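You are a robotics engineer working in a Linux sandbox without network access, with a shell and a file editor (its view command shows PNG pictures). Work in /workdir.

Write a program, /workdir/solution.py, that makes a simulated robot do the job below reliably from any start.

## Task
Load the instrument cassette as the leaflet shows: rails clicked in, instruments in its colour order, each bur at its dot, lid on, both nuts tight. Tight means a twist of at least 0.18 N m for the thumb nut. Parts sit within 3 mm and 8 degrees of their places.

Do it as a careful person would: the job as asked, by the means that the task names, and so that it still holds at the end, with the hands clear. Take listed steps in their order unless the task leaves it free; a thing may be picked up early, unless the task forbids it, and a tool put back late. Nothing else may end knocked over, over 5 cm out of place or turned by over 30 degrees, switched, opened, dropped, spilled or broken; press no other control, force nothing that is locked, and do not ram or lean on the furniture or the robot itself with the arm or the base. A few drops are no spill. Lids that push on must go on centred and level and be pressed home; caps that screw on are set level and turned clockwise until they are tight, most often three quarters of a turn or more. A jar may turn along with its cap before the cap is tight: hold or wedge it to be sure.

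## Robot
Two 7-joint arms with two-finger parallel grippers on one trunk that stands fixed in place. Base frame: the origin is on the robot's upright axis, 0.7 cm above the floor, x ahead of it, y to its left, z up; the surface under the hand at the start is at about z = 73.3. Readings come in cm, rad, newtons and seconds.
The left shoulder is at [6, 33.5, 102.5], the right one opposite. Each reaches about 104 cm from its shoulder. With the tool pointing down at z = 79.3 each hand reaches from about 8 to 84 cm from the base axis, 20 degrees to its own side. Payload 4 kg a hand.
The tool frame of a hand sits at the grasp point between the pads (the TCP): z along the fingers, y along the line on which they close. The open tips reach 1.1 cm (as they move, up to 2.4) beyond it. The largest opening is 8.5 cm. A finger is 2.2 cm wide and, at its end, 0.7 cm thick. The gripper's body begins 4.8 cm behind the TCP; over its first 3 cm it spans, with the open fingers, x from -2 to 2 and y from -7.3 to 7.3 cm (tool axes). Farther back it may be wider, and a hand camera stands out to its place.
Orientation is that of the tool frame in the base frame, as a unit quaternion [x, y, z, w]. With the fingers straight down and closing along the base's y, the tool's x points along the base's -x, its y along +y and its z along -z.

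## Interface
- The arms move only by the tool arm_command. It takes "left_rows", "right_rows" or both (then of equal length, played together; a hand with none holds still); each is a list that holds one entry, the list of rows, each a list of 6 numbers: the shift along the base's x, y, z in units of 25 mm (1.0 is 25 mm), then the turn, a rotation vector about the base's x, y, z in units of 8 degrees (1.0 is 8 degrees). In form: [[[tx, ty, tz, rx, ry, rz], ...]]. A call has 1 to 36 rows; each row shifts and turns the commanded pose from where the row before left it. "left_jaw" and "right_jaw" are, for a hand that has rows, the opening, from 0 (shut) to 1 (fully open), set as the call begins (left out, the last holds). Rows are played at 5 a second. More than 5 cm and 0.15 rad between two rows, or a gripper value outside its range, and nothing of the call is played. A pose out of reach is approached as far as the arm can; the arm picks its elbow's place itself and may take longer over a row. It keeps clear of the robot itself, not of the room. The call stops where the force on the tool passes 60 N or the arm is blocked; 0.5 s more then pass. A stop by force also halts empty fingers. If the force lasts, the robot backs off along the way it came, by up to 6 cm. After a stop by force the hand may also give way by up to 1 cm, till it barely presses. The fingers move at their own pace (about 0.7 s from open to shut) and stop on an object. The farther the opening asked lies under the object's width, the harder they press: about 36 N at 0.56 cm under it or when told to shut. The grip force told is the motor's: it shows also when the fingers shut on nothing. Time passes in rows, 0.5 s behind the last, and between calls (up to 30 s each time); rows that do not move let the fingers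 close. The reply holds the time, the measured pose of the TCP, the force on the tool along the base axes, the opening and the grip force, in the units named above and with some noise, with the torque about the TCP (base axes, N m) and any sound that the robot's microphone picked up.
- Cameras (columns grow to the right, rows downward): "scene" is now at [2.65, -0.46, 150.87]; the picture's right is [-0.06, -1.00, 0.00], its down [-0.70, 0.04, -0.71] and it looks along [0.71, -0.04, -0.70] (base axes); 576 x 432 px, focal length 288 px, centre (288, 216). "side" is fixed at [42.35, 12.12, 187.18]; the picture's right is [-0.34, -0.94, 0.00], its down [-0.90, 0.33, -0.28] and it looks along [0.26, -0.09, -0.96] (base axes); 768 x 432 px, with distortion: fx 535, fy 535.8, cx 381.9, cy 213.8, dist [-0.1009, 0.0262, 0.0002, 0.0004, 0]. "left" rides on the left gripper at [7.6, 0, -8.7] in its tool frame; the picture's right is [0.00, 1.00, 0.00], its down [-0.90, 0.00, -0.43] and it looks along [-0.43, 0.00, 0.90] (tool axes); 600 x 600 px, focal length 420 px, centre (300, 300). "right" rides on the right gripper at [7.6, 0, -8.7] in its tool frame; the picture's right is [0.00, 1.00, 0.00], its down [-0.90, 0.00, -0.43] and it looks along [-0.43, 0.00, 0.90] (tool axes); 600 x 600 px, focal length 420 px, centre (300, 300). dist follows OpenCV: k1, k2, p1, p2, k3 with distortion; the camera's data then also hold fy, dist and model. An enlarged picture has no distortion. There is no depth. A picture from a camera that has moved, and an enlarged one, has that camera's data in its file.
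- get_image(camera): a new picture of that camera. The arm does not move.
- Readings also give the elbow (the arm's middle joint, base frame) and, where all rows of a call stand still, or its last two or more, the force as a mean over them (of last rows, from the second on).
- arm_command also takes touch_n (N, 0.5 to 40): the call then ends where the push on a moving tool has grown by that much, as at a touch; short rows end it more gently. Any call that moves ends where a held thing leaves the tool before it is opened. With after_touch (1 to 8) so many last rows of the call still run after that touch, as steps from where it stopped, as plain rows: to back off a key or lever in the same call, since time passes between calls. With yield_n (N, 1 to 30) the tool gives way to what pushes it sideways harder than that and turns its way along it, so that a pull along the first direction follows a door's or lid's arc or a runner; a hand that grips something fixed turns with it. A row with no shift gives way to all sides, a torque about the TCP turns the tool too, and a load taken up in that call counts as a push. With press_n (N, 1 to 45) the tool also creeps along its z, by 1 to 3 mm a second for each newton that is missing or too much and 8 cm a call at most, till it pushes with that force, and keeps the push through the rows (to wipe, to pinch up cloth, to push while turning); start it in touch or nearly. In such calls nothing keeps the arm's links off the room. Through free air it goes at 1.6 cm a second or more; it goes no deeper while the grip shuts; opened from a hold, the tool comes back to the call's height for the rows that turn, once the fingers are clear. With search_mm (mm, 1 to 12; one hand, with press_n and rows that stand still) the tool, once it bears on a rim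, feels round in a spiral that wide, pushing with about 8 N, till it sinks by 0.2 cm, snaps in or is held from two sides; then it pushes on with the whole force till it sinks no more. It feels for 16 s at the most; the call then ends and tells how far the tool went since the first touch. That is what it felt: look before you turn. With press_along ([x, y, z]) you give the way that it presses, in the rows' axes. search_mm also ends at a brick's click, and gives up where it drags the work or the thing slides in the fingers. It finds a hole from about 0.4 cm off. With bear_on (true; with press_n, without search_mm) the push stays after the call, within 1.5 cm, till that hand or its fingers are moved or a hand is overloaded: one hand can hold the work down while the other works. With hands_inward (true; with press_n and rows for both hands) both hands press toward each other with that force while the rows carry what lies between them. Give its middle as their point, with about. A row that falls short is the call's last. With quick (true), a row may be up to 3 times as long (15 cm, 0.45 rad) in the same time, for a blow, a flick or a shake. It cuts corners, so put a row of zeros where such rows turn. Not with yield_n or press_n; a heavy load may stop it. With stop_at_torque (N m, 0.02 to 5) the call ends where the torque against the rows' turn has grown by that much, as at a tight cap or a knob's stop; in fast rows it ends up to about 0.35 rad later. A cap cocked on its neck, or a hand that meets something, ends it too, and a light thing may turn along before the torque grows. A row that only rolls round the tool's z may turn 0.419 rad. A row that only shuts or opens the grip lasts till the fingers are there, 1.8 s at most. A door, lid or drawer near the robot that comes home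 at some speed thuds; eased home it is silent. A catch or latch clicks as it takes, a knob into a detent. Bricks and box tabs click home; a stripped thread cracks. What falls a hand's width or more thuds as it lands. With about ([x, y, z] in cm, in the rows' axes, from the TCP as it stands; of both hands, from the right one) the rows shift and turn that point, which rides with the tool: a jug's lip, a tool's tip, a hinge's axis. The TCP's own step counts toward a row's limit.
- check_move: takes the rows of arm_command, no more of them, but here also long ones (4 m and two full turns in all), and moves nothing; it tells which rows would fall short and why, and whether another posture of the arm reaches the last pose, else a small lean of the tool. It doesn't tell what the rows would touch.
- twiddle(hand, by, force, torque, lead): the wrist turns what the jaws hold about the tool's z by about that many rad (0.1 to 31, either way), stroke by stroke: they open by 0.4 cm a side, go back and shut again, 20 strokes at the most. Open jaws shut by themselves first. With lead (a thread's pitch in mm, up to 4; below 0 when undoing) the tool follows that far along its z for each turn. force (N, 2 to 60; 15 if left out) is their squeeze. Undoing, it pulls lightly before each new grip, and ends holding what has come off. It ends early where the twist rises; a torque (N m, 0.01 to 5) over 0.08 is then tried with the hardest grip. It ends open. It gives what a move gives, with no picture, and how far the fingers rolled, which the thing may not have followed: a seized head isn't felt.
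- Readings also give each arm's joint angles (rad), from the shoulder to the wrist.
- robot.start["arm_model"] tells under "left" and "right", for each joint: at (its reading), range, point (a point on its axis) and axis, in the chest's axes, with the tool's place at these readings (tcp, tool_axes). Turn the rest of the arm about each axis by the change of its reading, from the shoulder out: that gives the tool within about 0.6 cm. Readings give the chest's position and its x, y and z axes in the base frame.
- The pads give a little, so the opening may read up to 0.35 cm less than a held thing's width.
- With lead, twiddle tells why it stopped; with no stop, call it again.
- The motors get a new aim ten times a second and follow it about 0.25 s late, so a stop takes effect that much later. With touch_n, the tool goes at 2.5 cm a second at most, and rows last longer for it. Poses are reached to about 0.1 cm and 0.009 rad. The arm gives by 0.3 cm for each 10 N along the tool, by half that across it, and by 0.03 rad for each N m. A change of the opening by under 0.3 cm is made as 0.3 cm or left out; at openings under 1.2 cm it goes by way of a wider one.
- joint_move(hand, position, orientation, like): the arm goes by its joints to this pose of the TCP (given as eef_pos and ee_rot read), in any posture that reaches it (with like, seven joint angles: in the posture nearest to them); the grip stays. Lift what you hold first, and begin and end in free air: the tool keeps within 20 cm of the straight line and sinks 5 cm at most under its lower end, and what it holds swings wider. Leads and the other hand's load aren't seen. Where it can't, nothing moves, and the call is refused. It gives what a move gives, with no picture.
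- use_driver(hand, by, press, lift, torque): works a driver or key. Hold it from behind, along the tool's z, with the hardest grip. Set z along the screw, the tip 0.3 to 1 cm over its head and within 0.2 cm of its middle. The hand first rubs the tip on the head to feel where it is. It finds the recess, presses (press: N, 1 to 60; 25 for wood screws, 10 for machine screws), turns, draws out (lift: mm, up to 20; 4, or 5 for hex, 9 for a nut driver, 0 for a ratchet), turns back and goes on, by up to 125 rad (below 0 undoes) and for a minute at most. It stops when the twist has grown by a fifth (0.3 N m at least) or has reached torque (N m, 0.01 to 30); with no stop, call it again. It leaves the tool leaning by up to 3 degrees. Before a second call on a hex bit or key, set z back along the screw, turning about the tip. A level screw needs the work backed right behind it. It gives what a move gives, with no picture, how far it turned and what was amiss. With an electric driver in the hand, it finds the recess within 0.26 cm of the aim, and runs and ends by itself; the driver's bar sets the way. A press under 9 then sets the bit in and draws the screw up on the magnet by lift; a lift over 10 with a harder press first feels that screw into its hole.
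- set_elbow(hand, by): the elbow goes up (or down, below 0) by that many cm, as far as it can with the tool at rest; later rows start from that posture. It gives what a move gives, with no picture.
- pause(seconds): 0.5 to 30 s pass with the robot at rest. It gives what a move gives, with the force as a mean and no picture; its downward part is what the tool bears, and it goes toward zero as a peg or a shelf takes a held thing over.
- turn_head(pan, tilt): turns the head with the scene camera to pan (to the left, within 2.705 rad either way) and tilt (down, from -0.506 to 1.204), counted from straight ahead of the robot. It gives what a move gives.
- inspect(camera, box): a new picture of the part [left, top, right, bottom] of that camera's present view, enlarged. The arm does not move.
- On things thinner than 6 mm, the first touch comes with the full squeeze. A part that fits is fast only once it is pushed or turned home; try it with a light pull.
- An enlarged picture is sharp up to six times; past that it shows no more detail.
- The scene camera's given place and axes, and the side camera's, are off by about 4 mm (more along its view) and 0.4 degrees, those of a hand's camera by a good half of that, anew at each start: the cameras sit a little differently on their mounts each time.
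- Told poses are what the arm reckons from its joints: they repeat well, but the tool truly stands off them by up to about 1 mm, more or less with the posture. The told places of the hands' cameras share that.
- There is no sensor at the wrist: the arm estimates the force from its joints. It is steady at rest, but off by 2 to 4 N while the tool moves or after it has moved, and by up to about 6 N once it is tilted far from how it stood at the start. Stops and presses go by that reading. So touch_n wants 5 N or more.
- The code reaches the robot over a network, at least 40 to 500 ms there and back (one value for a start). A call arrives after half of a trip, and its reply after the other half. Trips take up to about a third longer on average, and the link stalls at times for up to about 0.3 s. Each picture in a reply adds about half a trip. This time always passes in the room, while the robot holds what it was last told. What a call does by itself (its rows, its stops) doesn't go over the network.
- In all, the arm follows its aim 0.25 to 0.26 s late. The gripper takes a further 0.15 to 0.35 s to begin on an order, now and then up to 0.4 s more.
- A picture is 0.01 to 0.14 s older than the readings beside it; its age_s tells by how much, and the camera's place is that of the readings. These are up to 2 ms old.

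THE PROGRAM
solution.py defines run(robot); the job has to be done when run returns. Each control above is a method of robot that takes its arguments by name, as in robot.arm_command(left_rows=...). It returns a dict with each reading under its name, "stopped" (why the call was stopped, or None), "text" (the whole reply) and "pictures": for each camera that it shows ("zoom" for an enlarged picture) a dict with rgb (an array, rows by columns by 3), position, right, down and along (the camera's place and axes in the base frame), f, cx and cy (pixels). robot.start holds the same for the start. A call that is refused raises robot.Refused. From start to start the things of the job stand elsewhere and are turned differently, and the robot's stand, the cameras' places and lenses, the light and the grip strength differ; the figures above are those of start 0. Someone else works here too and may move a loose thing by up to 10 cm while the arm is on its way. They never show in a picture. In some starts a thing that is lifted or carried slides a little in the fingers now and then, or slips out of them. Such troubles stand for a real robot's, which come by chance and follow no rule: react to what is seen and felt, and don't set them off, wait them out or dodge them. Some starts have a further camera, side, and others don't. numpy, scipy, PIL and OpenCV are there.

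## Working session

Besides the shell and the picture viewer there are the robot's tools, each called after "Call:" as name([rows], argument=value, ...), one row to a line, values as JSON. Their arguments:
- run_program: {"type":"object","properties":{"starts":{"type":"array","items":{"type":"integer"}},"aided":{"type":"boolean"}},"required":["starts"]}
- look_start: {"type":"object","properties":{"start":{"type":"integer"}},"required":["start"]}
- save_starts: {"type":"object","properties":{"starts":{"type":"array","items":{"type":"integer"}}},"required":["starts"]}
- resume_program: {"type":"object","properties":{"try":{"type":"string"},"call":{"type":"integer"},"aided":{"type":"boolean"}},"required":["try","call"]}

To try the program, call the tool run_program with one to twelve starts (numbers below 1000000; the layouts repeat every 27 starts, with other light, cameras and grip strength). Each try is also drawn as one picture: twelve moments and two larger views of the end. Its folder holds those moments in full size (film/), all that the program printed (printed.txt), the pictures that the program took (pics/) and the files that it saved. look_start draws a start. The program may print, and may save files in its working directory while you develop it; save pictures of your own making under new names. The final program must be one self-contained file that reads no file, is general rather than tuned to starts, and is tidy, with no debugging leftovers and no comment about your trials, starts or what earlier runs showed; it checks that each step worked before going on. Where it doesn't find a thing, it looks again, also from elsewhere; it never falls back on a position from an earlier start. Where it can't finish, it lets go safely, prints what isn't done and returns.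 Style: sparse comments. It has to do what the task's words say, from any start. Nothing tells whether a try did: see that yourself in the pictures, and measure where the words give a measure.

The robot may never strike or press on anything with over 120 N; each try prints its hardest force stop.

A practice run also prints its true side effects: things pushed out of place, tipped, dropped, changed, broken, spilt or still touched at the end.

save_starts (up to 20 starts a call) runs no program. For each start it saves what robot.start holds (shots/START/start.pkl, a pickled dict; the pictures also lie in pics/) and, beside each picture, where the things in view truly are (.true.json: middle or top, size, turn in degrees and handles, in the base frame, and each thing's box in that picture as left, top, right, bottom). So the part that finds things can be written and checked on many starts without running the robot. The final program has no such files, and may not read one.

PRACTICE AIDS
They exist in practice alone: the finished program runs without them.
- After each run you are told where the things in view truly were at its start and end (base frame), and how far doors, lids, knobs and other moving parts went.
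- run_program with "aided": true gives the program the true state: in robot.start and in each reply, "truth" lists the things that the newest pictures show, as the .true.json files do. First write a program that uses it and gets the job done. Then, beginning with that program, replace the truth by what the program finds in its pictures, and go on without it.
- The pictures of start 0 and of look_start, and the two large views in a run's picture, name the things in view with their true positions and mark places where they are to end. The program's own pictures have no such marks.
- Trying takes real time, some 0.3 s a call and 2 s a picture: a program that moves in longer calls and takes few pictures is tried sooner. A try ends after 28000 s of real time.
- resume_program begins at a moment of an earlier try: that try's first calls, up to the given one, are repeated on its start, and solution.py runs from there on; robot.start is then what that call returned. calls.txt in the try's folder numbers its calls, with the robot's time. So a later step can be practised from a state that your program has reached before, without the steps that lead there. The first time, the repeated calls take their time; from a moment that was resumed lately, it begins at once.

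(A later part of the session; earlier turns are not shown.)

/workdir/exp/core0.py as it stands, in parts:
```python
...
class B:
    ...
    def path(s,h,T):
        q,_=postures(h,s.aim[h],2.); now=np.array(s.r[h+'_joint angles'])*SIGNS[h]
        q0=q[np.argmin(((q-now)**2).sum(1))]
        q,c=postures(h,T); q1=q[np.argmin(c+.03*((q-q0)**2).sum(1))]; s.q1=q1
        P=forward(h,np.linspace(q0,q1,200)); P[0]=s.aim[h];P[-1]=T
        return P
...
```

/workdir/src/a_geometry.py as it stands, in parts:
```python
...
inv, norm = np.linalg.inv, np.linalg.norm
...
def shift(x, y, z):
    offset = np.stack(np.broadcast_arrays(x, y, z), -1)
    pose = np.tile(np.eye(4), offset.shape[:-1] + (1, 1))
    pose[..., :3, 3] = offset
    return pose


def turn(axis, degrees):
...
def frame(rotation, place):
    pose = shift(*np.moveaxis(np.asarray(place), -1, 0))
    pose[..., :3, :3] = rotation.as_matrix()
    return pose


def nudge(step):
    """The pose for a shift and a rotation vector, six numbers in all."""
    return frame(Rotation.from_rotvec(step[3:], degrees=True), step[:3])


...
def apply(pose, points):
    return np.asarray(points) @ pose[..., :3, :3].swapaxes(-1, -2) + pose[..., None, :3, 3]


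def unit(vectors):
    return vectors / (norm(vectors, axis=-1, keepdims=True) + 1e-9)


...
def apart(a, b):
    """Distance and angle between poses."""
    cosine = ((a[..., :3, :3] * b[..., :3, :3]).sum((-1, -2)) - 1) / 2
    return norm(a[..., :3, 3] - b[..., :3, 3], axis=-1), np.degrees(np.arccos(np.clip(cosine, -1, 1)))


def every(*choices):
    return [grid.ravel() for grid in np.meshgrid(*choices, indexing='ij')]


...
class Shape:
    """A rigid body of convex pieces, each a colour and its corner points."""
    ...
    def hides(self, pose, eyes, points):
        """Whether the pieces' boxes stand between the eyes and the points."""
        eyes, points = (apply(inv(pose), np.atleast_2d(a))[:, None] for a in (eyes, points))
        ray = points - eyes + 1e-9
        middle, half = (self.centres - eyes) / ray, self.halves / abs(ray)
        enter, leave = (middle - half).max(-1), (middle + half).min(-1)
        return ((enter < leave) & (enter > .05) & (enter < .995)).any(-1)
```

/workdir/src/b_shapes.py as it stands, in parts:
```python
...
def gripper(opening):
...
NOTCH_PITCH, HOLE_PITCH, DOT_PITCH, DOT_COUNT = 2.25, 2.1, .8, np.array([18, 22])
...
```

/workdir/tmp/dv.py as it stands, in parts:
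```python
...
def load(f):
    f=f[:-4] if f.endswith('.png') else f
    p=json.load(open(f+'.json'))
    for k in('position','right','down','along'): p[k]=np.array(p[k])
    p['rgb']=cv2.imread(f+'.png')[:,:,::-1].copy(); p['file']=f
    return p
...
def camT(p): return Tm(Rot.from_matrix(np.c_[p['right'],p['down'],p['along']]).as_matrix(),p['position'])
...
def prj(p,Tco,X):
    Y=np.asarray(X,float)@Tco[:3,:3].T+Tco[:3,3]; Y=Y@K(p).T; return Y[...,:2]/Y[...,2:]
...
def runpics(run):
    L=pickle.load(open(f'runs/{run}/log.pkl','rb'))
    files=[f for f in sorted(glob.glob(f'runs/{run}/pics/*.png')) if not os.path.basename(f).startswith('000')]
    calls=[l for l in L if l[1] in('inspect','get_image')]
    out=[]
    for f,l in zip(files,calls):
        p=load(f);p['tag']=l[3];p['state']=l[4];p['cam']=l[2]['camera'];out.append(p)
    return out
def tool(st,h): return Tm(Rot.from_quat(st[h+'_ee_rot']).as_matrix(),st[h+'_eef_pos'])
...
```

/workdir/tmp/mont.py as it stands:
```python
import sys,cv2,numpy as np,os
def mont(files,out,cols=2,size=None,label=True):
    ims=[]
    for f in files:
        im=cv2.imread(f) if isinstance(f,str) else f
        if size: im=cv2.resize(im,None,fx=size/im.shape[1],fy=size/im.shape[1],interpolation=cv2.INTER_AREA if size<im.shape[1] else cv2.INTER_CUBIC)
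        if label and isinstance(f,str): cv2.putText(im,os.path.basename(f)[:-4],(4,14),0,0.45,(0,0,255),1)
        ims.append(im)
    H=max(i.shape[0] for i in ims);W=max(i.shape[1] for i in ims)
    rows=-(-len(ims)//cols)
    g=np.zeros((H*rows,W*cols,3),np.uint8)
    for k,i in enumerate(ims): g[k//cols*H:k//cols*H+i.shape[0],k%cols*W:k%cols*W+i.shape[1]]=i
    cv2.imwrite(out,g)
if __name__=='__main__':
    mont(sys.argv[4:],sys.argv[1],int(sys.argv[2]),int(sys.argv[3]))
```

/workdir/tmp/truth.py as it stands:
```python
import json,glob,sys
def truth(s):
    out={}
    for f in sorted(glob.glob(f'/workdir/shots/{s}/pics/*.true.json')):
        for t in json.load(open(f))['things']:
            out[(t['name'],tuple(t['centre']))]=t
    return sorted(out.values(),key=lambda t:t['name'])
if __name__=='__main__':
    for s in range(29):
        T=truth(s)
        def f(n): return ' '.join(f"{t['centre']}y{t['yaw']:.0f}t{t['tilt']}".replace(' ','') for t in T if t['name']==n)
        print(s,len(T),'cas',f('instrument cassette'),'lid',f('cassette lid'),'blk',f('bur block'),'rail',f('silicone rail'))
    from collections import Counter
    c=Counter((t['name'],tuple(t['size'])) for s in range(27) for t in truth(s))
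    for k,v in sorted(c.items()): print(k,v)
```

```bash
cd /workdir; cut -c1-150 runs/008_start2/out.txt; python3 - <<E
import sys;sys.path.insert(0,'tmp')
from dv import *
fs=[]
for s in (14,18,22):
    P=runpics(f'008_start{s}')
    g=lambda t:[p['file']+'.png' for p in P if p['tag']==t]
    fs+=g('headall')+g('boardfull')+g('nut')[:1]
mont(fs,'tmp/m.png',4,480)
E
```

```text
1 arm_com l {'left_rows': 26} [38.03, 48.04, 100.5] F [0.0, 1.7, 0.7] w 8.53 0.0 6.0s/5.9 ["left joints allow a turn about the tool's z of: [3.142, -3
2 arm_com r {'right_rows': 26} [38.05, -47.95, 100.54] F [-0.3, -0.1, 0.4] w 8.53 0.0 6.1s/6.4 ["right joints allow a turn about the tool's z of: [3.1
6 arm_com l {'left_rows': 11} [51.29, 7.31, 97.19] F [-0.5, 0.2, -0.7] w 8.53 0.0 5.7s/3.9 ["left joints allow a turn about the tool's z of: [3.316, -
10 arm_com l {'left_rows': 7} [54.34, 36.35, 104.75] F [-0.1, 1.0, 1.3] w 8.53 0.0 4.1s/2.6 ["left joints allow a turn about the tool's z of: [3.316, 
12 arm_com l {'left_rows': 5} [48.77, 26.16, 89.1] F [0.9, 1.4, -1.5] w 8.53 0.0 3.3s/2.7 ["left joints allow a turn about the tool's z of: [3.84, -4.
14 arm_com l {'left_rows': 7} [50.75, 19.73, 89.44] F [-1.0, 2.4, -0.6] w 8.53 0.1 3.0s/2.5 ["left joints allow a turn about the tool's z of: [3.142, 
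16 arm_com l {'left_rows': 9} [50.42, 37.05, 88.06] F [1.4, 1.0, -0.7] w 8.53 0.0 3.3s/3.0 ["left joints allow a turn about the tool's z of: [4.014, -
18 arm_com l {'left_rows': 9} [53.18, 40.68, 88.36] F [-0.1, -0.2, -0.1] w 8.53 0.1 3.4s/3.0 ["left joints allow a turn about the tool's z of: [4.712,
20 arm_com l {'left_rows': 6} [43.89, 33.98, 87.57] F [0.2, 1.5, -1.5] w 8.53 0.1 2.6s/2.2 ["left joints allow a turn about the tool's z of: [5.411, -
22 arm_com l {'left_rows': 9} [45.31, 31.65, 86.66] F [0.6, 2.6, -1.2] w 8.53 0.0 3.4s/2.6 ["left joints allow a turn about the tool's z of: [4.363, -
24 arm_com l {'left_rows': 7} [38.03, 48.09, 100.5] F [1.3, 0.1, -0.1] w 8.53 0.0 3.0s/2.4 ["left joints allow a turn about the tool's z of: [2.967, -
25 arm_com r {'right_rows': 12} [51.33, -2.15, 97.22] F [-0.3, -0.1, 1.8] w 8.53 0.1 4.1s/4.0 ["right joints allow a turn about the tool's z of: [4.18
29 arm_com r {'right_rows': 8} [60.02, -31.33, 105.38] F [-0.3, -0.2, 1.3] w 8.53 0.1 5.2s/3.5 ["right joints allow a turn about the tool's z of: [3.1
33 arm_com r {'right_rows': 5} [56.72, -41.86, 87.8] F [0.7, 0.5, 1.2] w 8.53 0.0 3.7s/2.1 ["right joints allow a turn about the tool's z of: [3.665, 
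35 arm_com r {'right_rows': 6} [59.97, -37.82, 87.03] F [0.1, 1.2, 1.4] w 8.53 0.0 3.5s/3.1 ["right joints allow a turn about the tool's z of: [3.84, 
37 arm_com r {'right_rows': 6} [66.88, -38.87, 87.71] F [0.1, 0.9, 1.0] w 8.53 0.1 3.6s/3.0 ["right joints allow a turn about the tool's z of: [3.316,
39 arm_com r {'right_rows': 6} [68.83, -45.24, 88.02] F [0.1, -1.6, 1.6] w 8.53 0.0 2.7s/2.3 ["right joints allow a turn about the tool's z of: [2.618
41 arm_com r {'right_rows': 6} [65.38, -31.96, 87.46] F [0.2, 0.5, 1.6] w 8.53 0.0 3.0s/2.5 ["right joints allow a turn about the tool's z of: [3.142,
43 arm_com r {'right_rows': 9} [70.11, -37.79, 88.25] F [0.5, -1.8, 1.0] w 8.53 0.0 3.3s/2.7 ["right joints allow a turn about the tool's z of: [1.92,
45 arm_com r {'right_rows': 12} [70.51, -31.7, 87.68] F [-0.4, 0.2, 1.5] w 8.53 0.0 3.9s/3.8 ["right joints allow a turn about the tool's z of: [3.665
47 arm_com r {'right_rows': 9} [73.3, -35.48, 88.06] F [0.1, -2.0, 1.2] w 8.53 0.0 3.4s/2.9 ["right joints allow a turn about the tool's z of: [2.443,
49 arm_com r {'right_rows': 10} [65.77, -27.6, 87.84] F [-1.4, -0.1, 0.3] w 8.53 0.1 4.3s/3.7 ["right joints allow a turn about the tool's z of: [3.66
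51 arm_com r {'right_rows': 10} [64.42, -25.2, 86.97] F [0.7, 0.7, 0.8] w 8.53 0.0 3.6s/3.0 ["right joints allow a turn about the tool's z of: [4.712,
53 arm_com r {'right_rows': 9} [57.98, -27.35, 88.49] F [0.4, 0.8, 0.9] w 8.53 0.0 4.2s/3.9 ["right joints allow a turn about the tool's z of: [3.84, 
55 arm_com r {'right_rows': 6} [58.77, -22.07, 87.6] F [-0.6, 0.2, 1.0] w 8.53 0.1 2.8s/2.3 ["right joints allow a turn about the tool's z of: [4.014,
57 arm_com r {'right_rows': 9} [70.75, -26.05, 85.77] F [-1.6, -1.1, 1.6] w 8.53 0.0 3.6s/2.8 ["right joints allow a turn about the tool's z of: [4.18
59 arm_com r {'right_rows': 7} [75.3, -28.14, 86.07] F [-0.2, -3.4, 1.5] w 8.53 0.0 3.0s/2.5 ["right joints allow a turn about the tool's z of: [3.142
61 arm_com r {'right_rows': 22} [70.04, -25.42, 88.76] F [0.6, -1.9, 1.6] w 8.53 0.0 6.7s/5.4 ["right joints allow a turn about the tool's z of: [4.01
63 arm_com r {'right_rows': 9} [66.18, -22.44, 87.8] F [-0.6, 0.0, 1.8] w 8.53 0.0 4.3s/3.3 ["right joints allow a turn about the tool's z of: [4.887,
65 arm_com r {'right_rows': 13} [38.03, -48.0, 100.57] F [0.8, -1.8, 0.9] w 8.53 0.2 4.2s/3.5 ["right joints allow a turn about the tool's z of: [3.14
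```

View /workdir/tmp/m.png

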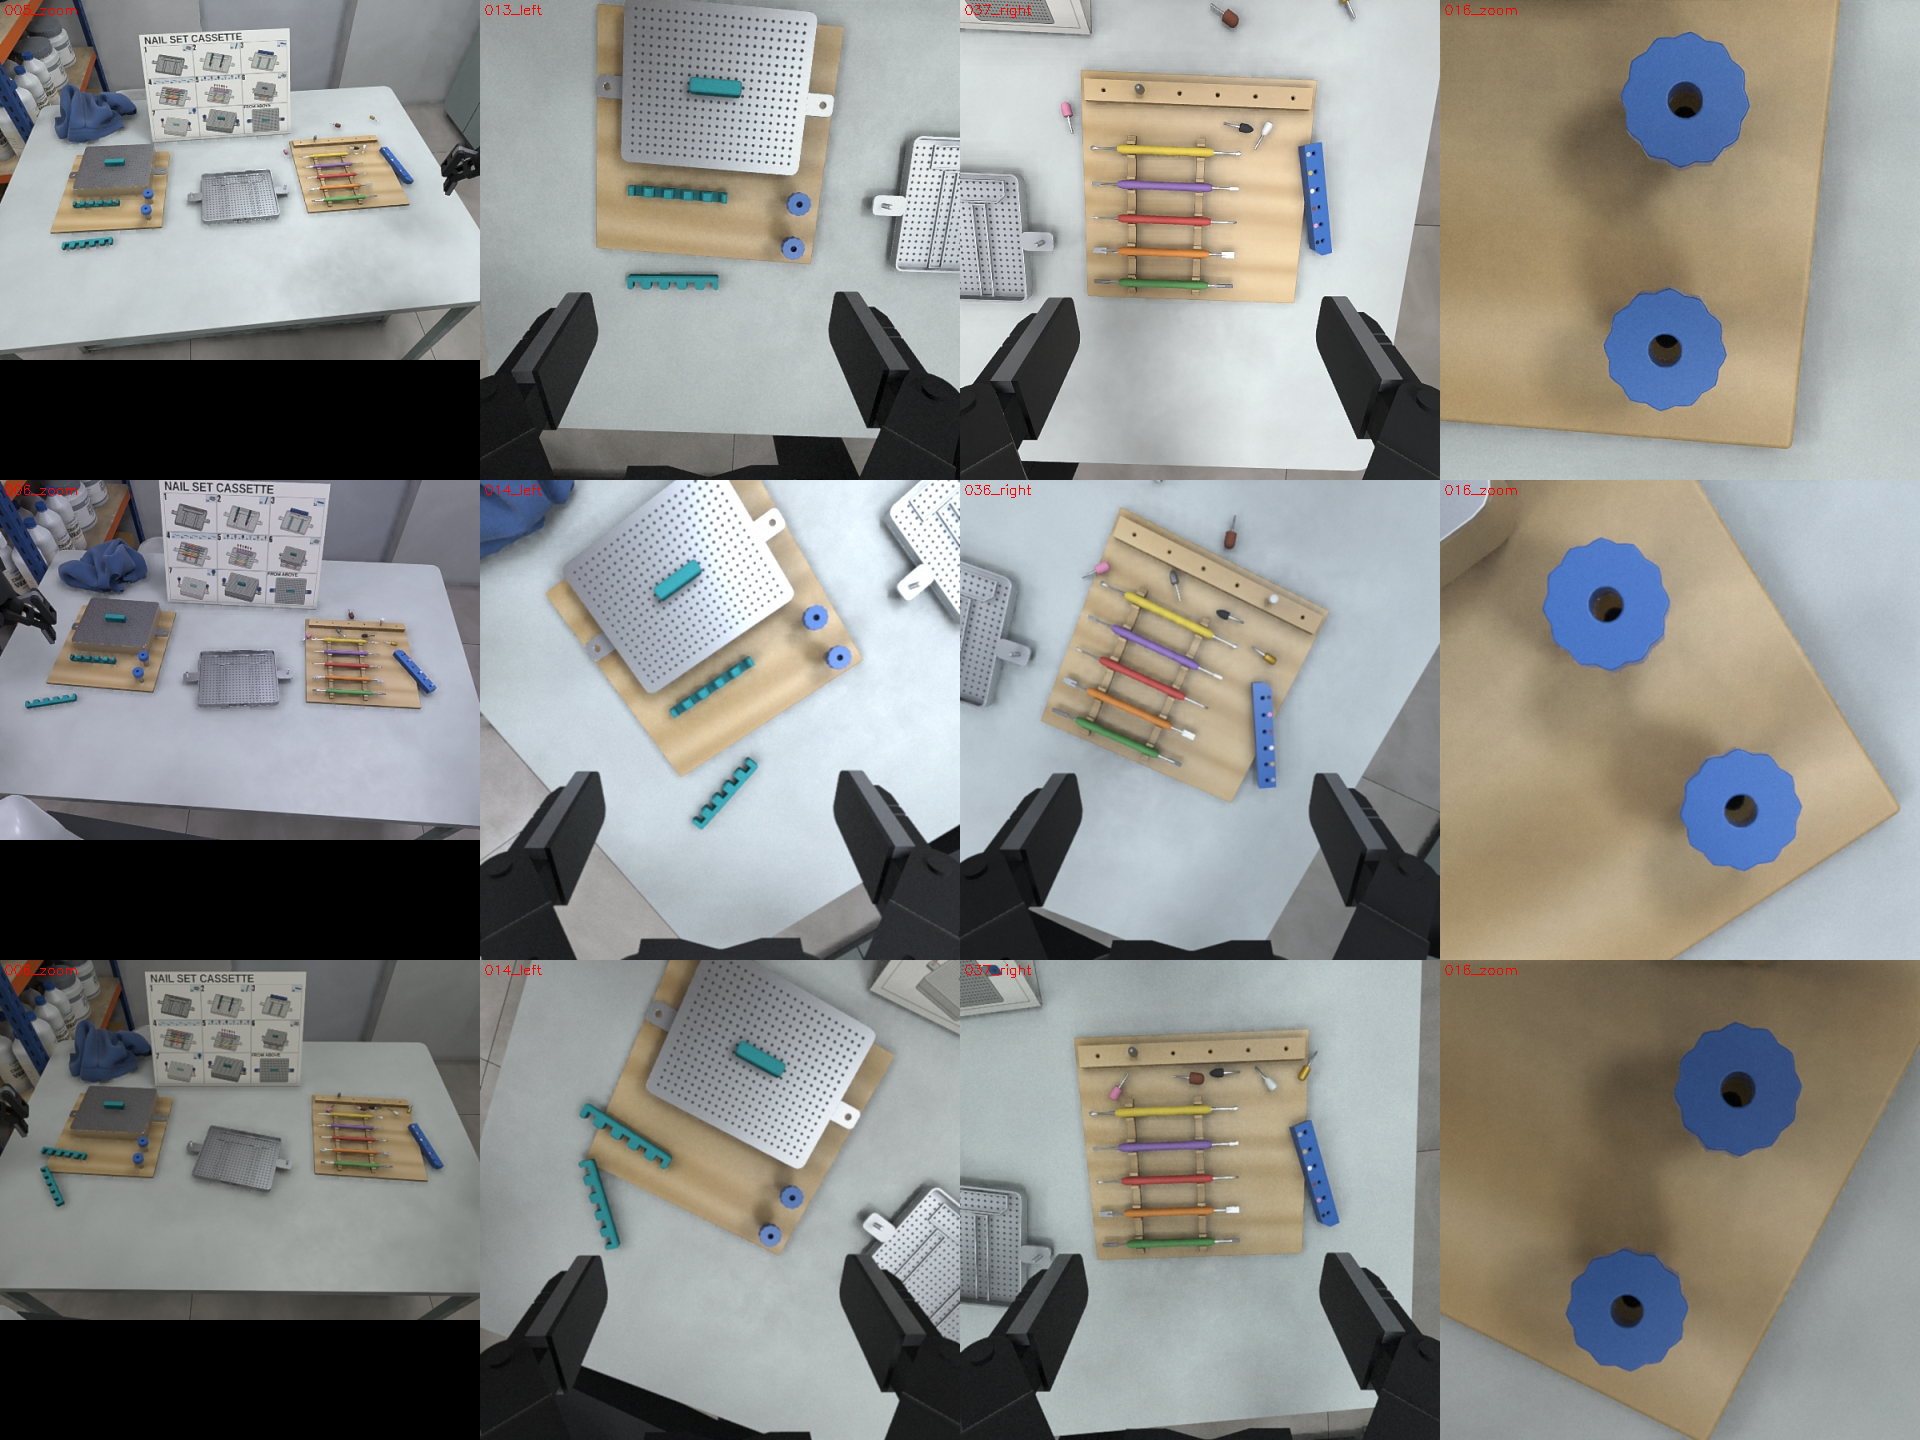

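```bash
cd /workdir && cat > tmp/col.py <<'E'
import sys;sys.path.insert(0,'tmp')
from dv import *
from truth import truth
from collections import defaultdict
D=defaultdict(list)
def at(p,X,r=2):
    T=np.linalg.inv(camT(p)); u,v=prj(p,T,X).round().astype(int)
    H,W=p['rgb'].shape[:2]
    if r<=u<W-r and r<=v<H-r: return np.median(p['rgb'][v-r:v+r+1,u-r:u+r+1].reshape(-1,3),0)
def hsv(c): return cv2.cvtColor(np.float32([[c]]),cv2.COLOR_RGB2HSV)[0,0]
for s in (0,2,14,18,22,26):
    P=runpics(f'008_start{s}'); T=truth(s); cas=[t for t in T if 'instrument c' in t['name']][0]; z=cas['foot_top_z'][0]
    W={}
    for p in P:
        if p['tag'] in('cas','boardfull','headall','burs','finger'):
            a=p['rgb'].reshape(-1,3).astype(float); m=(a.max(1)-a.min(1)<.2*a.max(1))&(a.max(1)>100)
            w=np.median(a[m],0); W.setdefault(p['cam'],[]).append(w)
    print(s,{k:[tuple(int(x) for x in w) for w in v] for k,v in W.items() if k!='left'})
    for p in P:
        w=W[p['cam']][0]
        for t in T:
            if t['name']==p['tag'] or (p['tag']=='boardfull' and t['size'][0]>15 and t['size'][1]<2 and p['cam']=='right'):
                X=np.array(t['centre'])
                if t['name'].endswith(' bur'):
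                    a=np.radians(t['yaw']); 
                    if t['tilt']<10: c=at(p,X+[0,0,.9],14)
                    else: continue
                else: c=at(p,X,2 if t['size'][0]>15 else 8)
                if c is not None: D[t['name']].append(hsv(c/w))
            if t['name']=='blunt probe' and p['tag']in('boardfull','headall') and p['cam']!='left':
                for d in((2,0),(-6,-10),(6,0)): D['wood'].append(hsv(at(p,np.array(t['centre'])+[*d,-1.2],1)/w))
for k,v in D.items(): print(k,len(v),np.min(v,0),np.median(v,0),np.max(v,0))
E
python3 tmp/col.py; python3 - <<E
import sys;sys.path.insert(0,'tmp')
from dv import *
fs=[]
for s in (0,2,14,18,22,26):
    P=runpics(f'008_start{s}')
    fs+=[p['rgb'][:,:,::-1].copy() for p in sorted(P,key=lambda p:p['tag']) if p['tag'].endswith(' bur')]
mont(fs,'tmp/m.png',12,160)
E
```

```text
0 {'scene': [(184, 186, 187)], 'right': [(169, 185, 192), (171, 187, 193), (180, 198, 206), (177, 192, 199), (190, 198, 203), (174, 187, 193)]}
2 {'scene': [(182, 184, 190)], 'right': [(194, 199, 205), (187, 193, 199), (196, 202, 209), (189, 194, 200), (188, 194, 201), (182, 185, 191)]}
14 {'scene': [(190, 197, 198)], 'right': [(205, 211, 211), (219, 226, 226), (212, 218, 219), (202, 207, 208), (228, 235, 236), (200, 204, 205)]}
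18 {'scene': [(170, 173, 186)], 'right': [(165, 176, 183), (176, 187, 195), (199, 212, 220), (178, 189, 197), (180, 189, 197), (175, 182, 188)]}
22 {'scene': [(143, 147, 143)], 'right': [(161, 170, 171), (154, 165, 165), (195, 206, 207), (167, 177, 177), (171, 181, 182), (157, 167, 167)]}
26 {'scene': [(177, 179, 188)], 'right': [(180, 187, 200), (167, 174, 184), (156, 163, 174), (183, 189, 201), (191, 194, 207), (167, 173, 183)]}
wood 36 [8.791 0.171 0.853] [32.755  0.321  0.988] [354.476   0.508   1.152]
silicone rail 32 [36.14   0.019  0.136] [184.41    0.596   0.509] [189.598   0.739   0.897]
blunt probe 6 [1.544 0.535 0.836] [2.308 0.563 0.98 ] [5.483 0.578 1.025]
edge lifter 18 [269.431   0.314   0.801] [271.964   0.348   0.911] [274.738   0.376   1.026]
groove file 6 [111.943   0.376   0.588] [112.533   0.392   0.666] [114.548   0.411   0.768]
packing spatula 6 [26.224  0.584  0.976] [26.617  0.659  1.035] [28.925  0.693  1.155]
small curette 6 [46.441  0.603  1.012] [46.917  0.612  1.175] [47.564  0.621  1.224]
bur block 12 [217.757   0.419   0.805] [219.823   0.523   0.966] [220.782   0.629   1.13 ]
coarse sanding bur 4 [12.541  0.483  0.556] [12.98   0.493  0.611] [13.519  0.513  0.775]
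fine sanding bur 6 [334.57    0.319   0.892] [336.714   0.375   0.944] [339.454   0.384   1.302]
tapered bur 4 [26.473  0.019  0.509] [133.342   0.085   0.522] [342.825   0.165   0.706]
ceramic bur 2 [12.859  0.024  1.176] [18.709  0.024  1.182] [24.56   0.025  1.188]
```

View /workdir/tmp/m.png

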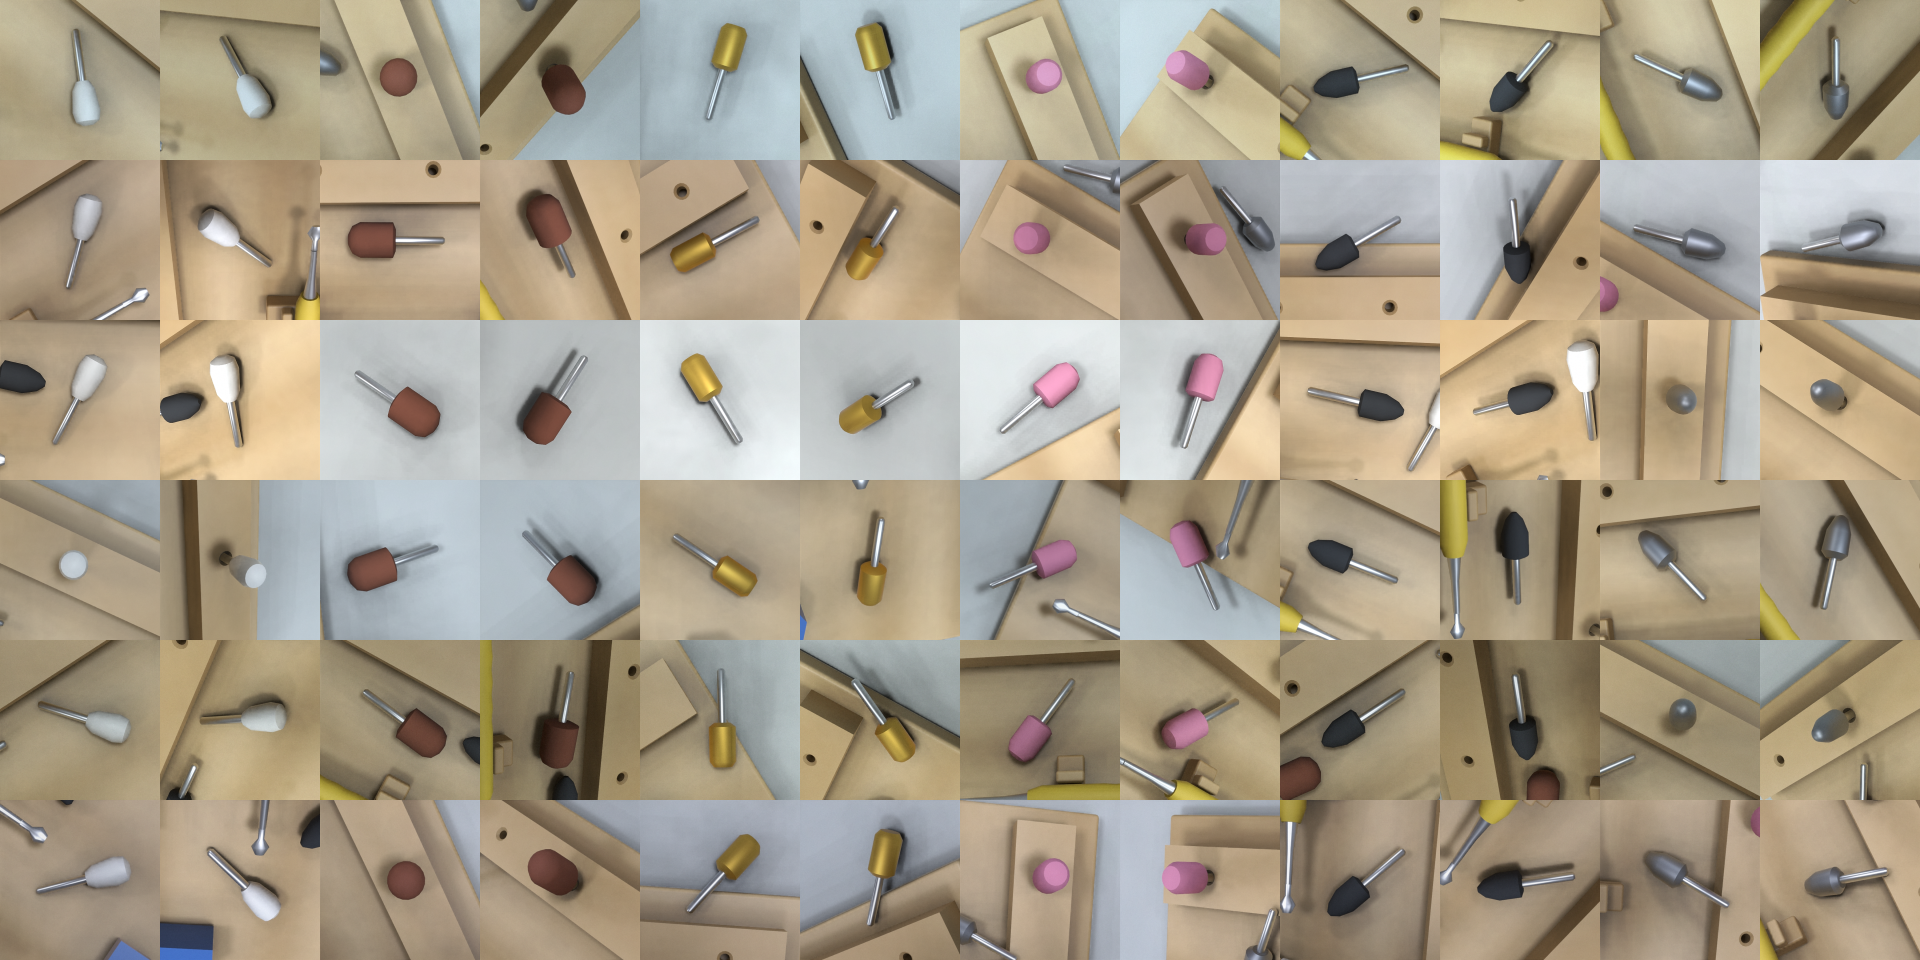

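```bash
cd /workdir && cat > src/c_vision.py <<'E'


# ---------------------------------------------------------------- vision

# Bounds of hue, saturation and value, once the table top has been scaled to white.
COLOURS = {
    'teal': (170, 196, .35, 1, .1, 2), 'blue': (208, 232, .3, 1, .15, 2), 'green': (95, 130, .22, 1, .15, 2),
    'purple': (255, 295, .18, 1, .2, 2), 'red': (-8, 7, .42, 1, .3, 2), 'orange': (19, 30, .57, 1, .55, 2),
    'yellow': (43, 56, .48, 1, .45, 2), 'gold': (37, 50, .55, 1, .35, 2), 'pink': (322, 352, .22, .6, .4, 2),
    'brown': (6, 19, .38, .75, .2, .9), 'wood': (24, 40, .2, .65, .25, 2), 'black': (-99, 459, 0, .4, 0, .4),
    'grey': (-99, 459, 0, .22, .3, .9), 'white': (-99, 459, 0, .14, .8, 2), 'steel': (-99, 459, 0, .3, .15, 2),
    'any': (-99, 459, 0, 1, 0, 2),
}
RANDOM = np.random.default_rng(0)


def likeness(rgb, colour):
    """How much each pixel looks like the colour, from 0 to 1."""
    low, high = np.float32(COLOURS[colour]).reshape(3, 2).T
    off = cv2.cvtColor(rgb, cv2.COLOR_RGB2HSV) - (low + high) / 2
    off[..., 0] = (off[..., 0] + 180) % 360 - 180
    return np.clip(1 + ((high - low) / 2 - abs(off)) / np.float32([4, .08, .12]), 0, 1).min(-1) * (rgb[..., 0] > 0)


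class View:
    """A picture with its camera, and the shapes that may stand in the way."""

    def __init__(self, picture, white, blockers=()):
        axes = np.transpose([picture[key] for key in ('right', 'down', 'along')])
        self.pose = frame(Rotation.from_matrix(axes), picture['position'])
        self.focal, self.centre = picture['f'], np.array([picture['cx'], picture['cy']]) - .5
        self.rgb = cv2.GaussianBlur(np.float32((picture['rgb'] + 1.) / white), (0, 0), .8)
        self.blockers = list(blockers)

    @property
    def eye(self):
        return self.pose[:3, 3]

    def project(self, points):
        local = apply(inv(self.pose), points)
        return self.focal * local[..., :2] / np.maximum(local[..., 2:], .1) + self.centre

    def scale(self, point):
        """Pixels per cm at that point."""
        return self.focal / norm(point - self.eye)

    def sample(self, pixels, image=None):
        return cv2.remap(self.rgb if image is None else image, np.float32(pixels), None, cv2.INTER_LINEAR)

    def shows(self, points, blockers=()):
        pixels = self.project(points)
        shown = ((pixels > 5) & (pixels < np.array(self.rgb.shape[1::-1]) - 6)).all(1)
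        for shape, pose in [*self.blockers, *blockers]:
            shown &= ~shape.hides(pose, self.eye, points)
        return shown

    def flatten(self, plane, reach, scale):
        """The picture laid on the plane: rows run along its x, columns along its y, from -reach on."""
        steps = np.array([[0, 1 / scale, -reach], [1 / scale, 0, -reach], [0, 0, 0], [0, 0, 1]])
        lens = np.array([[self.focal, 0, self.centre[0], 0], [0, self.focal, self.centre[1], 0], [0, 0, 1, 0]])
        return cv2.warpPerspective(self.rgb, lens @ inv(self.pose) @ plane @ steps, (int(2 * reach * scale),) * 2,
                                   flags=cv2.WARP_INVERSE_MAP | cv2.INTER_LINEAR)

    def footprint(self, height):
        """The level frame at which the camera looks, and about how far around it the picture goes."""
        depth = (height - self.eye[2]) / self.pose[2, 2]
        ray = self.pose[:3, :3] @ [*(np.array(self.rgb.shape[1::-1]) / 2 - self.centre) / self.focal, 1]
        depth = (height - self.eye[2]) / ray[2]
        return shift(*self.eye + depth * ray), .75 * depth * self.rgb.shape[1] / self.focal

    def outline(self, shape, pose, blockers):
        """Visible points on the shape's outline, with their outward normals and colours."""
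        body = np.zeros(self.rgb.shape[:2], np.uint8)
        spacing = max(3, shape.radius * self.scale(pose[:3, 3]) / 40)
        parts = []
        for colour, corners in shape.pieces:
            if colour:
                corners = apply(pose, corners)
                pixels = self.project(corners)
                ring = cv2.convexHull(np.float32(pixels), returnPoints=False)[:, 0]
                cv2.fillConvexPoly(body, np.int32(pixels[ring].round()), 1)
                ring = np.r_[ring, ring[0]]
                steps = np.diff(pixels[ring], axis=0)
                run = np.r_[0, np.cumsum(norm(steps, axis=1))]
                ticks = np.arange(0, run[-1], max(spacing, run[-1] / 500))
                parts.append((np.transpose([np.interp(ticks, run, c) for c in corners[ring].T]),
                              unit(steps[np.searchsorted(run, ticks, 'right') - 1])[:, ::-1] * (1, -1),
                              [colour] * len(ticks)))
        points, normals, colours = map(np.concatenate, zip(*parts))
        keep = self.shows(points, blockers) & (self.sample([self.project(points) + 2.5 * normals], body)[0] == 0)
        return points[keep], normals[keep], colours[keep]

    def edges(self, points, normals, colours, span):
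        """Along each normal: edges with the colour on their inside, and the same less if it goes on outside."""
        lines = self.project(points)[:, None] + np.arange(-span, span + 1)[:, None] * normals[:, None]
        aside = 1.5 * normals[:, None, ::-1] * (1, -1)
        left, right = self.sample(lines + aside), self.sample(lines - aside)
        rgb = (left + right + self.sample(lines)) / 3
        across, along = norm(np.gradient(rgb, axis=1), axis=2), norm(left - right, axis=2) / 3
        strength = np.maximum(across - .7 * along - .004, 0) / (across + .02)
        strength *= across >= ndimage.maximum_filter1d(across, 3)
        like = np.zeros_like(strength)
        for colour in set(colours):
            like[colours == colour] = likeness(rgb[colours == colour], colour)
        strength *= .1 + .9 * np.maximum(np.roll(like, 2, 1), np.roll(like, 5, 1))
        return strength, strength * (1 - .6 * np.roll(like, -3, 1))


def fit(shape, pose, views, spread, axes=None, blockers=()):
    """The pose near this one whose outline lies best on the views' edges, and the share of it that does.

    spread holds the likely shifts along, and turns about, the axes of a frame (the shape's own if none).
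    """
    axes = pose @ shift(*shape.middle) if axes is None else axes
    spread, best, share = np.array(spread, float), np.zeros(6), 0

    def motion(step):
        return axes @ nudge(step * spread) @ inv(axes)

    for width in (1, .3, .08):
        moves = [motion(best + .01 * step) @ inv(motion(best)) for step in np.eye(6)]
        seen = [(view, *view.outline(shape, motion(best) @ pose, blockers)) for view in views]
        seen = [entry for entry in seen if len(entry[1]) > 5]
        if not seen:
            return pose, 0
        slopes = np.float32(np.hstack([
            [((view.project(apply(move, points)) - view.project(points)) * normals).sum(1) * 100 for move in moves]
            for view, points, normals, _ in seen]))
        sway = norm(slopes, axis=0) * width
        span = int(min(3 * sway.max(), 150)) + 10
        found, merit = map(np.vstack, zip(*(view.edges(*outline, span) for view, *outline in seen)))
        merit[:, :6] = merit[:, -6:] = 0
        starts = np.int32(np.arange(len(merit)) * merit.shape[1])

        def look_up(table, steps):
            return table.take(starts + np.clip(np.float32(steps) @ slopes + span + .5, 0, 2 * span).astype(np.int32))

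        cloud = np.vstack([np.zeros(6), RANDOM.normal(size=(int(600 + 2400 * width), 6)) * width])
        for generation in range(7):
            blur = int(max(3, .5 * np.median(sway) * .7 ** generation)) | 1
            table = ndimage.uniform_filter1d(ndimage.maximum_filter1d(merit, blur), blur)
            score = look_up(table, cloud).mean(1) - .003 * ((best + cloud) ** 2).sum(1)
            elite = cloud[np.argsort(-score)[:50]]
            a, b, c = elite[RANDOM.integers(50, size=(3, 450))]
            cloud = np.vstack([elite, a + (b - c) * RANDOM.uniform(.1, .7, (450, 1))])
        best = best + elite[0]
        slack = int(max(1.5, .04 * seen[0][0].scale(pose[:3, 3])) + .5)
        share = np.minimum(look_up(ndimage.maximum_filter1d(found, 2 * slack + 1), elite[:1]) / .3, 1).mean()
    return motion(best) @ pose, share


def find_dots(view, plane, reach):
    """Round dark dots on the plane, as points in space."""
    scale = 20
    grey = cv2.GaussianBlur(np.log(view.flatten(plane, reach, scale).mean(2) + .05), (0, 0), .09 * scale)
    gx, gy = np.gradient(grey)
    (xx, xy), yy = np.gradient(gx), np.gradient(gy, axis=1)
    mean, skew = (xx + yy) / 2, np.hypot((xx - yy) / 2, xy)
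    i, j = np.nonzero((mean == ndimage.maximum_filter(mean, 9)) & (mean > .01) & (skew < .25 * mean))
    places = np.c_[i - gx[i, j] / xx[i, j], j - gy[i, j] / yy[i, j]] / scale - reach
    return apply(plane, np.c_[places, 0 * i])


def fit_grid(view, pose, height, reach=13):
    """The pose of a thing that bears the dot grid at that height, or None.

    Of the ways in which the grid covers the dots equally well, the one nearest to the given pose is taken.
    """
    plane = pose @ shift(0, 0, height)
    dots = find_dots(view, plane, reach)
    places = apply(inv(plane), dots) @ [1, 1j, 0]
    pairs = cKDTree(dots).query_pairs(1.2 * DOT_PITCH, output_type='ndarray')
    links = places[pairs[:, 0]] - places[pairs[:, 1]]
    if len(links) < 25:
        return None
    way = np.exp(1j * np.angle((links ** 4).sum()) / 4)
    even = (abs(np.angle((links / way) ** 4)) < .5) & (abs(abs(links) / np.median(abs(links)) - 1) < .1)
    dots = dots[np.unique(pairs[even])]
    if len(dots) < 25:
        return None
    pixels = view.project(dots)
    dots = view.eye + (dots - view.eye) * DOT_PITCH / abs(links[even]).mean()
    crowd = cKDTree(dots).query_ball_point(dots, 2.5, return_length=True)
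    seed = dots[np.argmax(crowd - norm(dots - plane[:3, 3], axis=1))]
    start = lattice = shift(*seed - plane[:3, 3]) @ plane @ turn('z', np.angle(way, deg=True))
    for radius, slack in ((2.5, .2), (5, .2), (9, .15), (22, .12), (22, .05)):
        eye, local = apply(inv(lattice), [view.eye]), apply(inv(lattice), dots)
        local = eye + (local - eye) * eye[:, 2:] / (eye - local)[:, 2:]
        cells = np.round(local / DOT_PITCH)
        used = (norm(local - cells * DOT_PITCH, axis=1) < slack) & (norm(local, axis=1) < radius)

        def errors(step):
            seen = view.project(apply(start @ nudge(step), cells[used] * DOT_PITCH))
            return np.r_[(seen - pixels[used]).ravel(), step * (.1, .1, .5, .5, .5, .1)]

        lattice = start @ nudge(least_squares(errors, np.zeros(6), loss='soft_l1', f_scale=.3).x)
    if used.sum() < 25:
        return None
    quarter, i, j = every((0, 90, 180, 270), np.arange(-12.5, 13), np.arange(-12.5, 13))
    options = lattice @ shift(i * DOT_PITCH, j * DOT_PITCH, -height) @ turn('z', quarter)
    halves = np.where(quarter[:, None] % 180, DOT_COUNT[::-1], DOT_COUNT) / 2
    covered = (abs(cells[used, None, :2] - np.c_[i, j]) < halves).all(2).sum(0)
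    distance, angle = apart(options, pose)
    return options[np.argmax(covered - np.minimum(2 * distance, 1.5) - .02 * distance - .005 * angle)]


def spot_patches(view, shape, height):
    """Level frames on the patches that have about the shape's colour and size, x along their length."""
    scale, colour = 8, shape.pieces[0][0]
    size = np.ptp(np.vstack([points for c, points in shape.pieces if c == colour]), axis=0).max()
    plane, reach = view.footprint(height)
    mask = np.uint8(likeness(view.flatten(plane, reach, scale), colour) > .5)
    mask = cv2.morphologyEx(cv2.medianBlur(mask, 3), cv2.MORPH_OPEN, np.ones((3, 3)))
    spots = []
    for contour in cv2.findContours(mask, cv2.RETR_EXTERNAL, cv2.CHAIN_APPROX_SIMPLE)[0]:
        (y, x), sides, angle = cv2.minAreaRect(contour)
        length, width = max(sides) / scale, min(sides) / scale
        if .65 * size < length < size + 3 and .5 < width < 4.5:
            yaw = (90 if sides[0] > sides[1] else 0) - angle
            spots.append(plane @ shift(x / scale - reach, y / scale - reach, 0) @ turn('z', yaw))
    return spots


def spot_burs(view, shape, height):
    """Level frames on what looks most like this bur lying down, x from its shank to its head."""
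    scale, colour, radius = 16, shape.pieces[0][0], shape.halves[0, 0] - .03
    plane, reach = view.footprint(height)
    spots = []
    for yaw in np.arange(0, 180, 7.5):
        turned = plane @ turn('z', yaw)
        flat = view.flatten(turned, reach, scale)
        along, across = (np.sqrt(cv2.transform(cv2.Sobel(flat, -1, *order, scale=1 / 8) ** 2, np.ones((1, 3))))
                         for order in ((0, 1), (1, 0)))
        edge = cv2.dilate(np.maximum(across - along - .004, 0) / (across + .03), np.ones((1, 3)))
        sides, body = cv2.blur(edge, (1, scale + 1)), cv2.blur(likeness(flat, colour), (9, 15))

        def at(image, x, y):
            return np.roll(image, (-round(x * scale), -round(y * scale)), (0, 1))

        for way in (1, -1):
            score = at(body, .9 * way, 0) ** 3 * (1 - .7 * at(sides, -2.6 * way, 0))
            for side in (1, -1):
                score *= at(sides, .9 * way, radius * side) * np.sqrt(
                    at(sides, -.4 * way, .15 * side) * at(sides, -1.1 * way, .15 * side) + .01)
            for _ in range(3):
                i, j = np.unravel_index(score.argmax(), score.shape)
                spots.append((score[i, j], turned @ shift(i / scale - reach, j / scale - reach, 0)
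                              @ turn('z', 90 - 90 * way)))
                score[max(i - scale, 0):i + scale, max(j - scale, 0):j + scale] = 0
    best = []
    for score, spot in sorted(spots, key=lambda entry: -entry[0]):
        if score > .002 and len(best) < 4 and all(apart(spot, other)[0] > 1 for other in best):
            best.append(spot)
    return best
E
sed -i '/depth = (height - self.eye\[2\]) \/ self.pose\[2, 2\]/d' src/c_vision.py
cat > tmp/tv.py <<'E'
import sys,time;sys.path.insert(0,'/workdir/tmp')
import dv
from dv import runpics,mont,stack,pickle,glob,os,json
from truth import truth
for f in 'a_geometry b_shapes c_vision d_arm'.split(): exec(open(f'/workdir/src/{f}.py').read())
def whiteof(p):
    a=p['rgb'].reshape(-1,3).astype(float); m=(a.max(1)-a.min(1)<.2*a.max(1))&(a.max(1)>100)
    return np.median(a[m],0)
def draw(view,items,blockers=(),size=None,crop=None):
    im=np.uint8(np.clip(view.rgb*180,0,255))[:,:,::-1].copy()
    for (shape,pose),col in zip(items,[(0,0,255),(0,255,0),(255,0,0)]*20):
        X,n,c=view.outline(shape,pose,blockers)
        for u in view.project(X): cv2.circle(im,tuple(np.int32(u.round())),1,col,-1)
    if crop:
        shape,pose=items[0]; u=view.project(apply(pose,shape.points)); c=(u.max(0)+u.min(0))/2; r=np.ptp(u,axis=0).max()*.6+10
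        im=cv2.resize(cv2.getRectSubPix(im,(int(2*r),)*2,tuple(map(float,c))),(crop,crop),interpolation=cv2.INTER_AREA)
    return im
def vec(T): return np.r_[T[:3,3],Rotation.from_matrix(T[:3,:3]).as_euler('xyz',degrees=True)].round(2)
def survey(s,run='008'):
    P=runpics(f'{run}_start{s}'); W={}
    for p in P:
        if p['tag'] in('cas','headall'): W[p['cam']]=whiteof(p)
    for p in P:
        h=p['cam']; p['tool']=None if h=='scene' else dv.tool(p['state'],h)
        p['v']=View(p,W[h],[] if h=='scene' else [(gripper(8.53),p['tool'])])
    return P
E
cat > tmp/t1.py <<'E'
from tv import *
ims=[]
for s in (0,2,14,18,22,26):
    P=survey(s); T={t['name']:t for t in truth(s)}
    for p in P:
        if p['tag']=='cas' or p['tag']=='boardfull' and p['cam']=='left':
            t=T['instrument cassette' if p['tag']=='cas' else 'cassette lid']; t0=time.time()
            G=shift(*t['centre'][:2],t['foot_top_z'][0])@turn('z',t['yaw']+90)
            R=fit_grid(p['v'],shift(*G[:3,3]+(3,-4,1)),.5 if p['tag']=='cas' else 3.4,20)
            print(s,p['cam'],p['tag'],None if R is None else vec(inv(G)@R),round(time.time()-t0,2))
        if p['tag']=='finger' and s in(0,14):
            p['v'].blockers=[]
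            ims.append(draw(p['v'],[(Shape(*[gripper(8.53).pieces[i] for i in(0,1,5,6)]),p['tool'])]))
mont(ims,'/workdir/tmp/m.png',4,450)
E
cd /workdir && PYTHONPATH=tmp python3 tmp/t1.py
```

```text
Traceback (most recent call last):
  File "/workdir/tmp/t1.py", line 1, in <module>
    from tv import *
  File "/workdir/tmp/tv.py", line 2, in <module>
    import dv
  File "/workdir/tmp/dv.py", line 1, in <module>
    import sys,json,glob,pickle,os,numpy as np,cv2
ModuleNotFoundError: No module named 'cv2'
```

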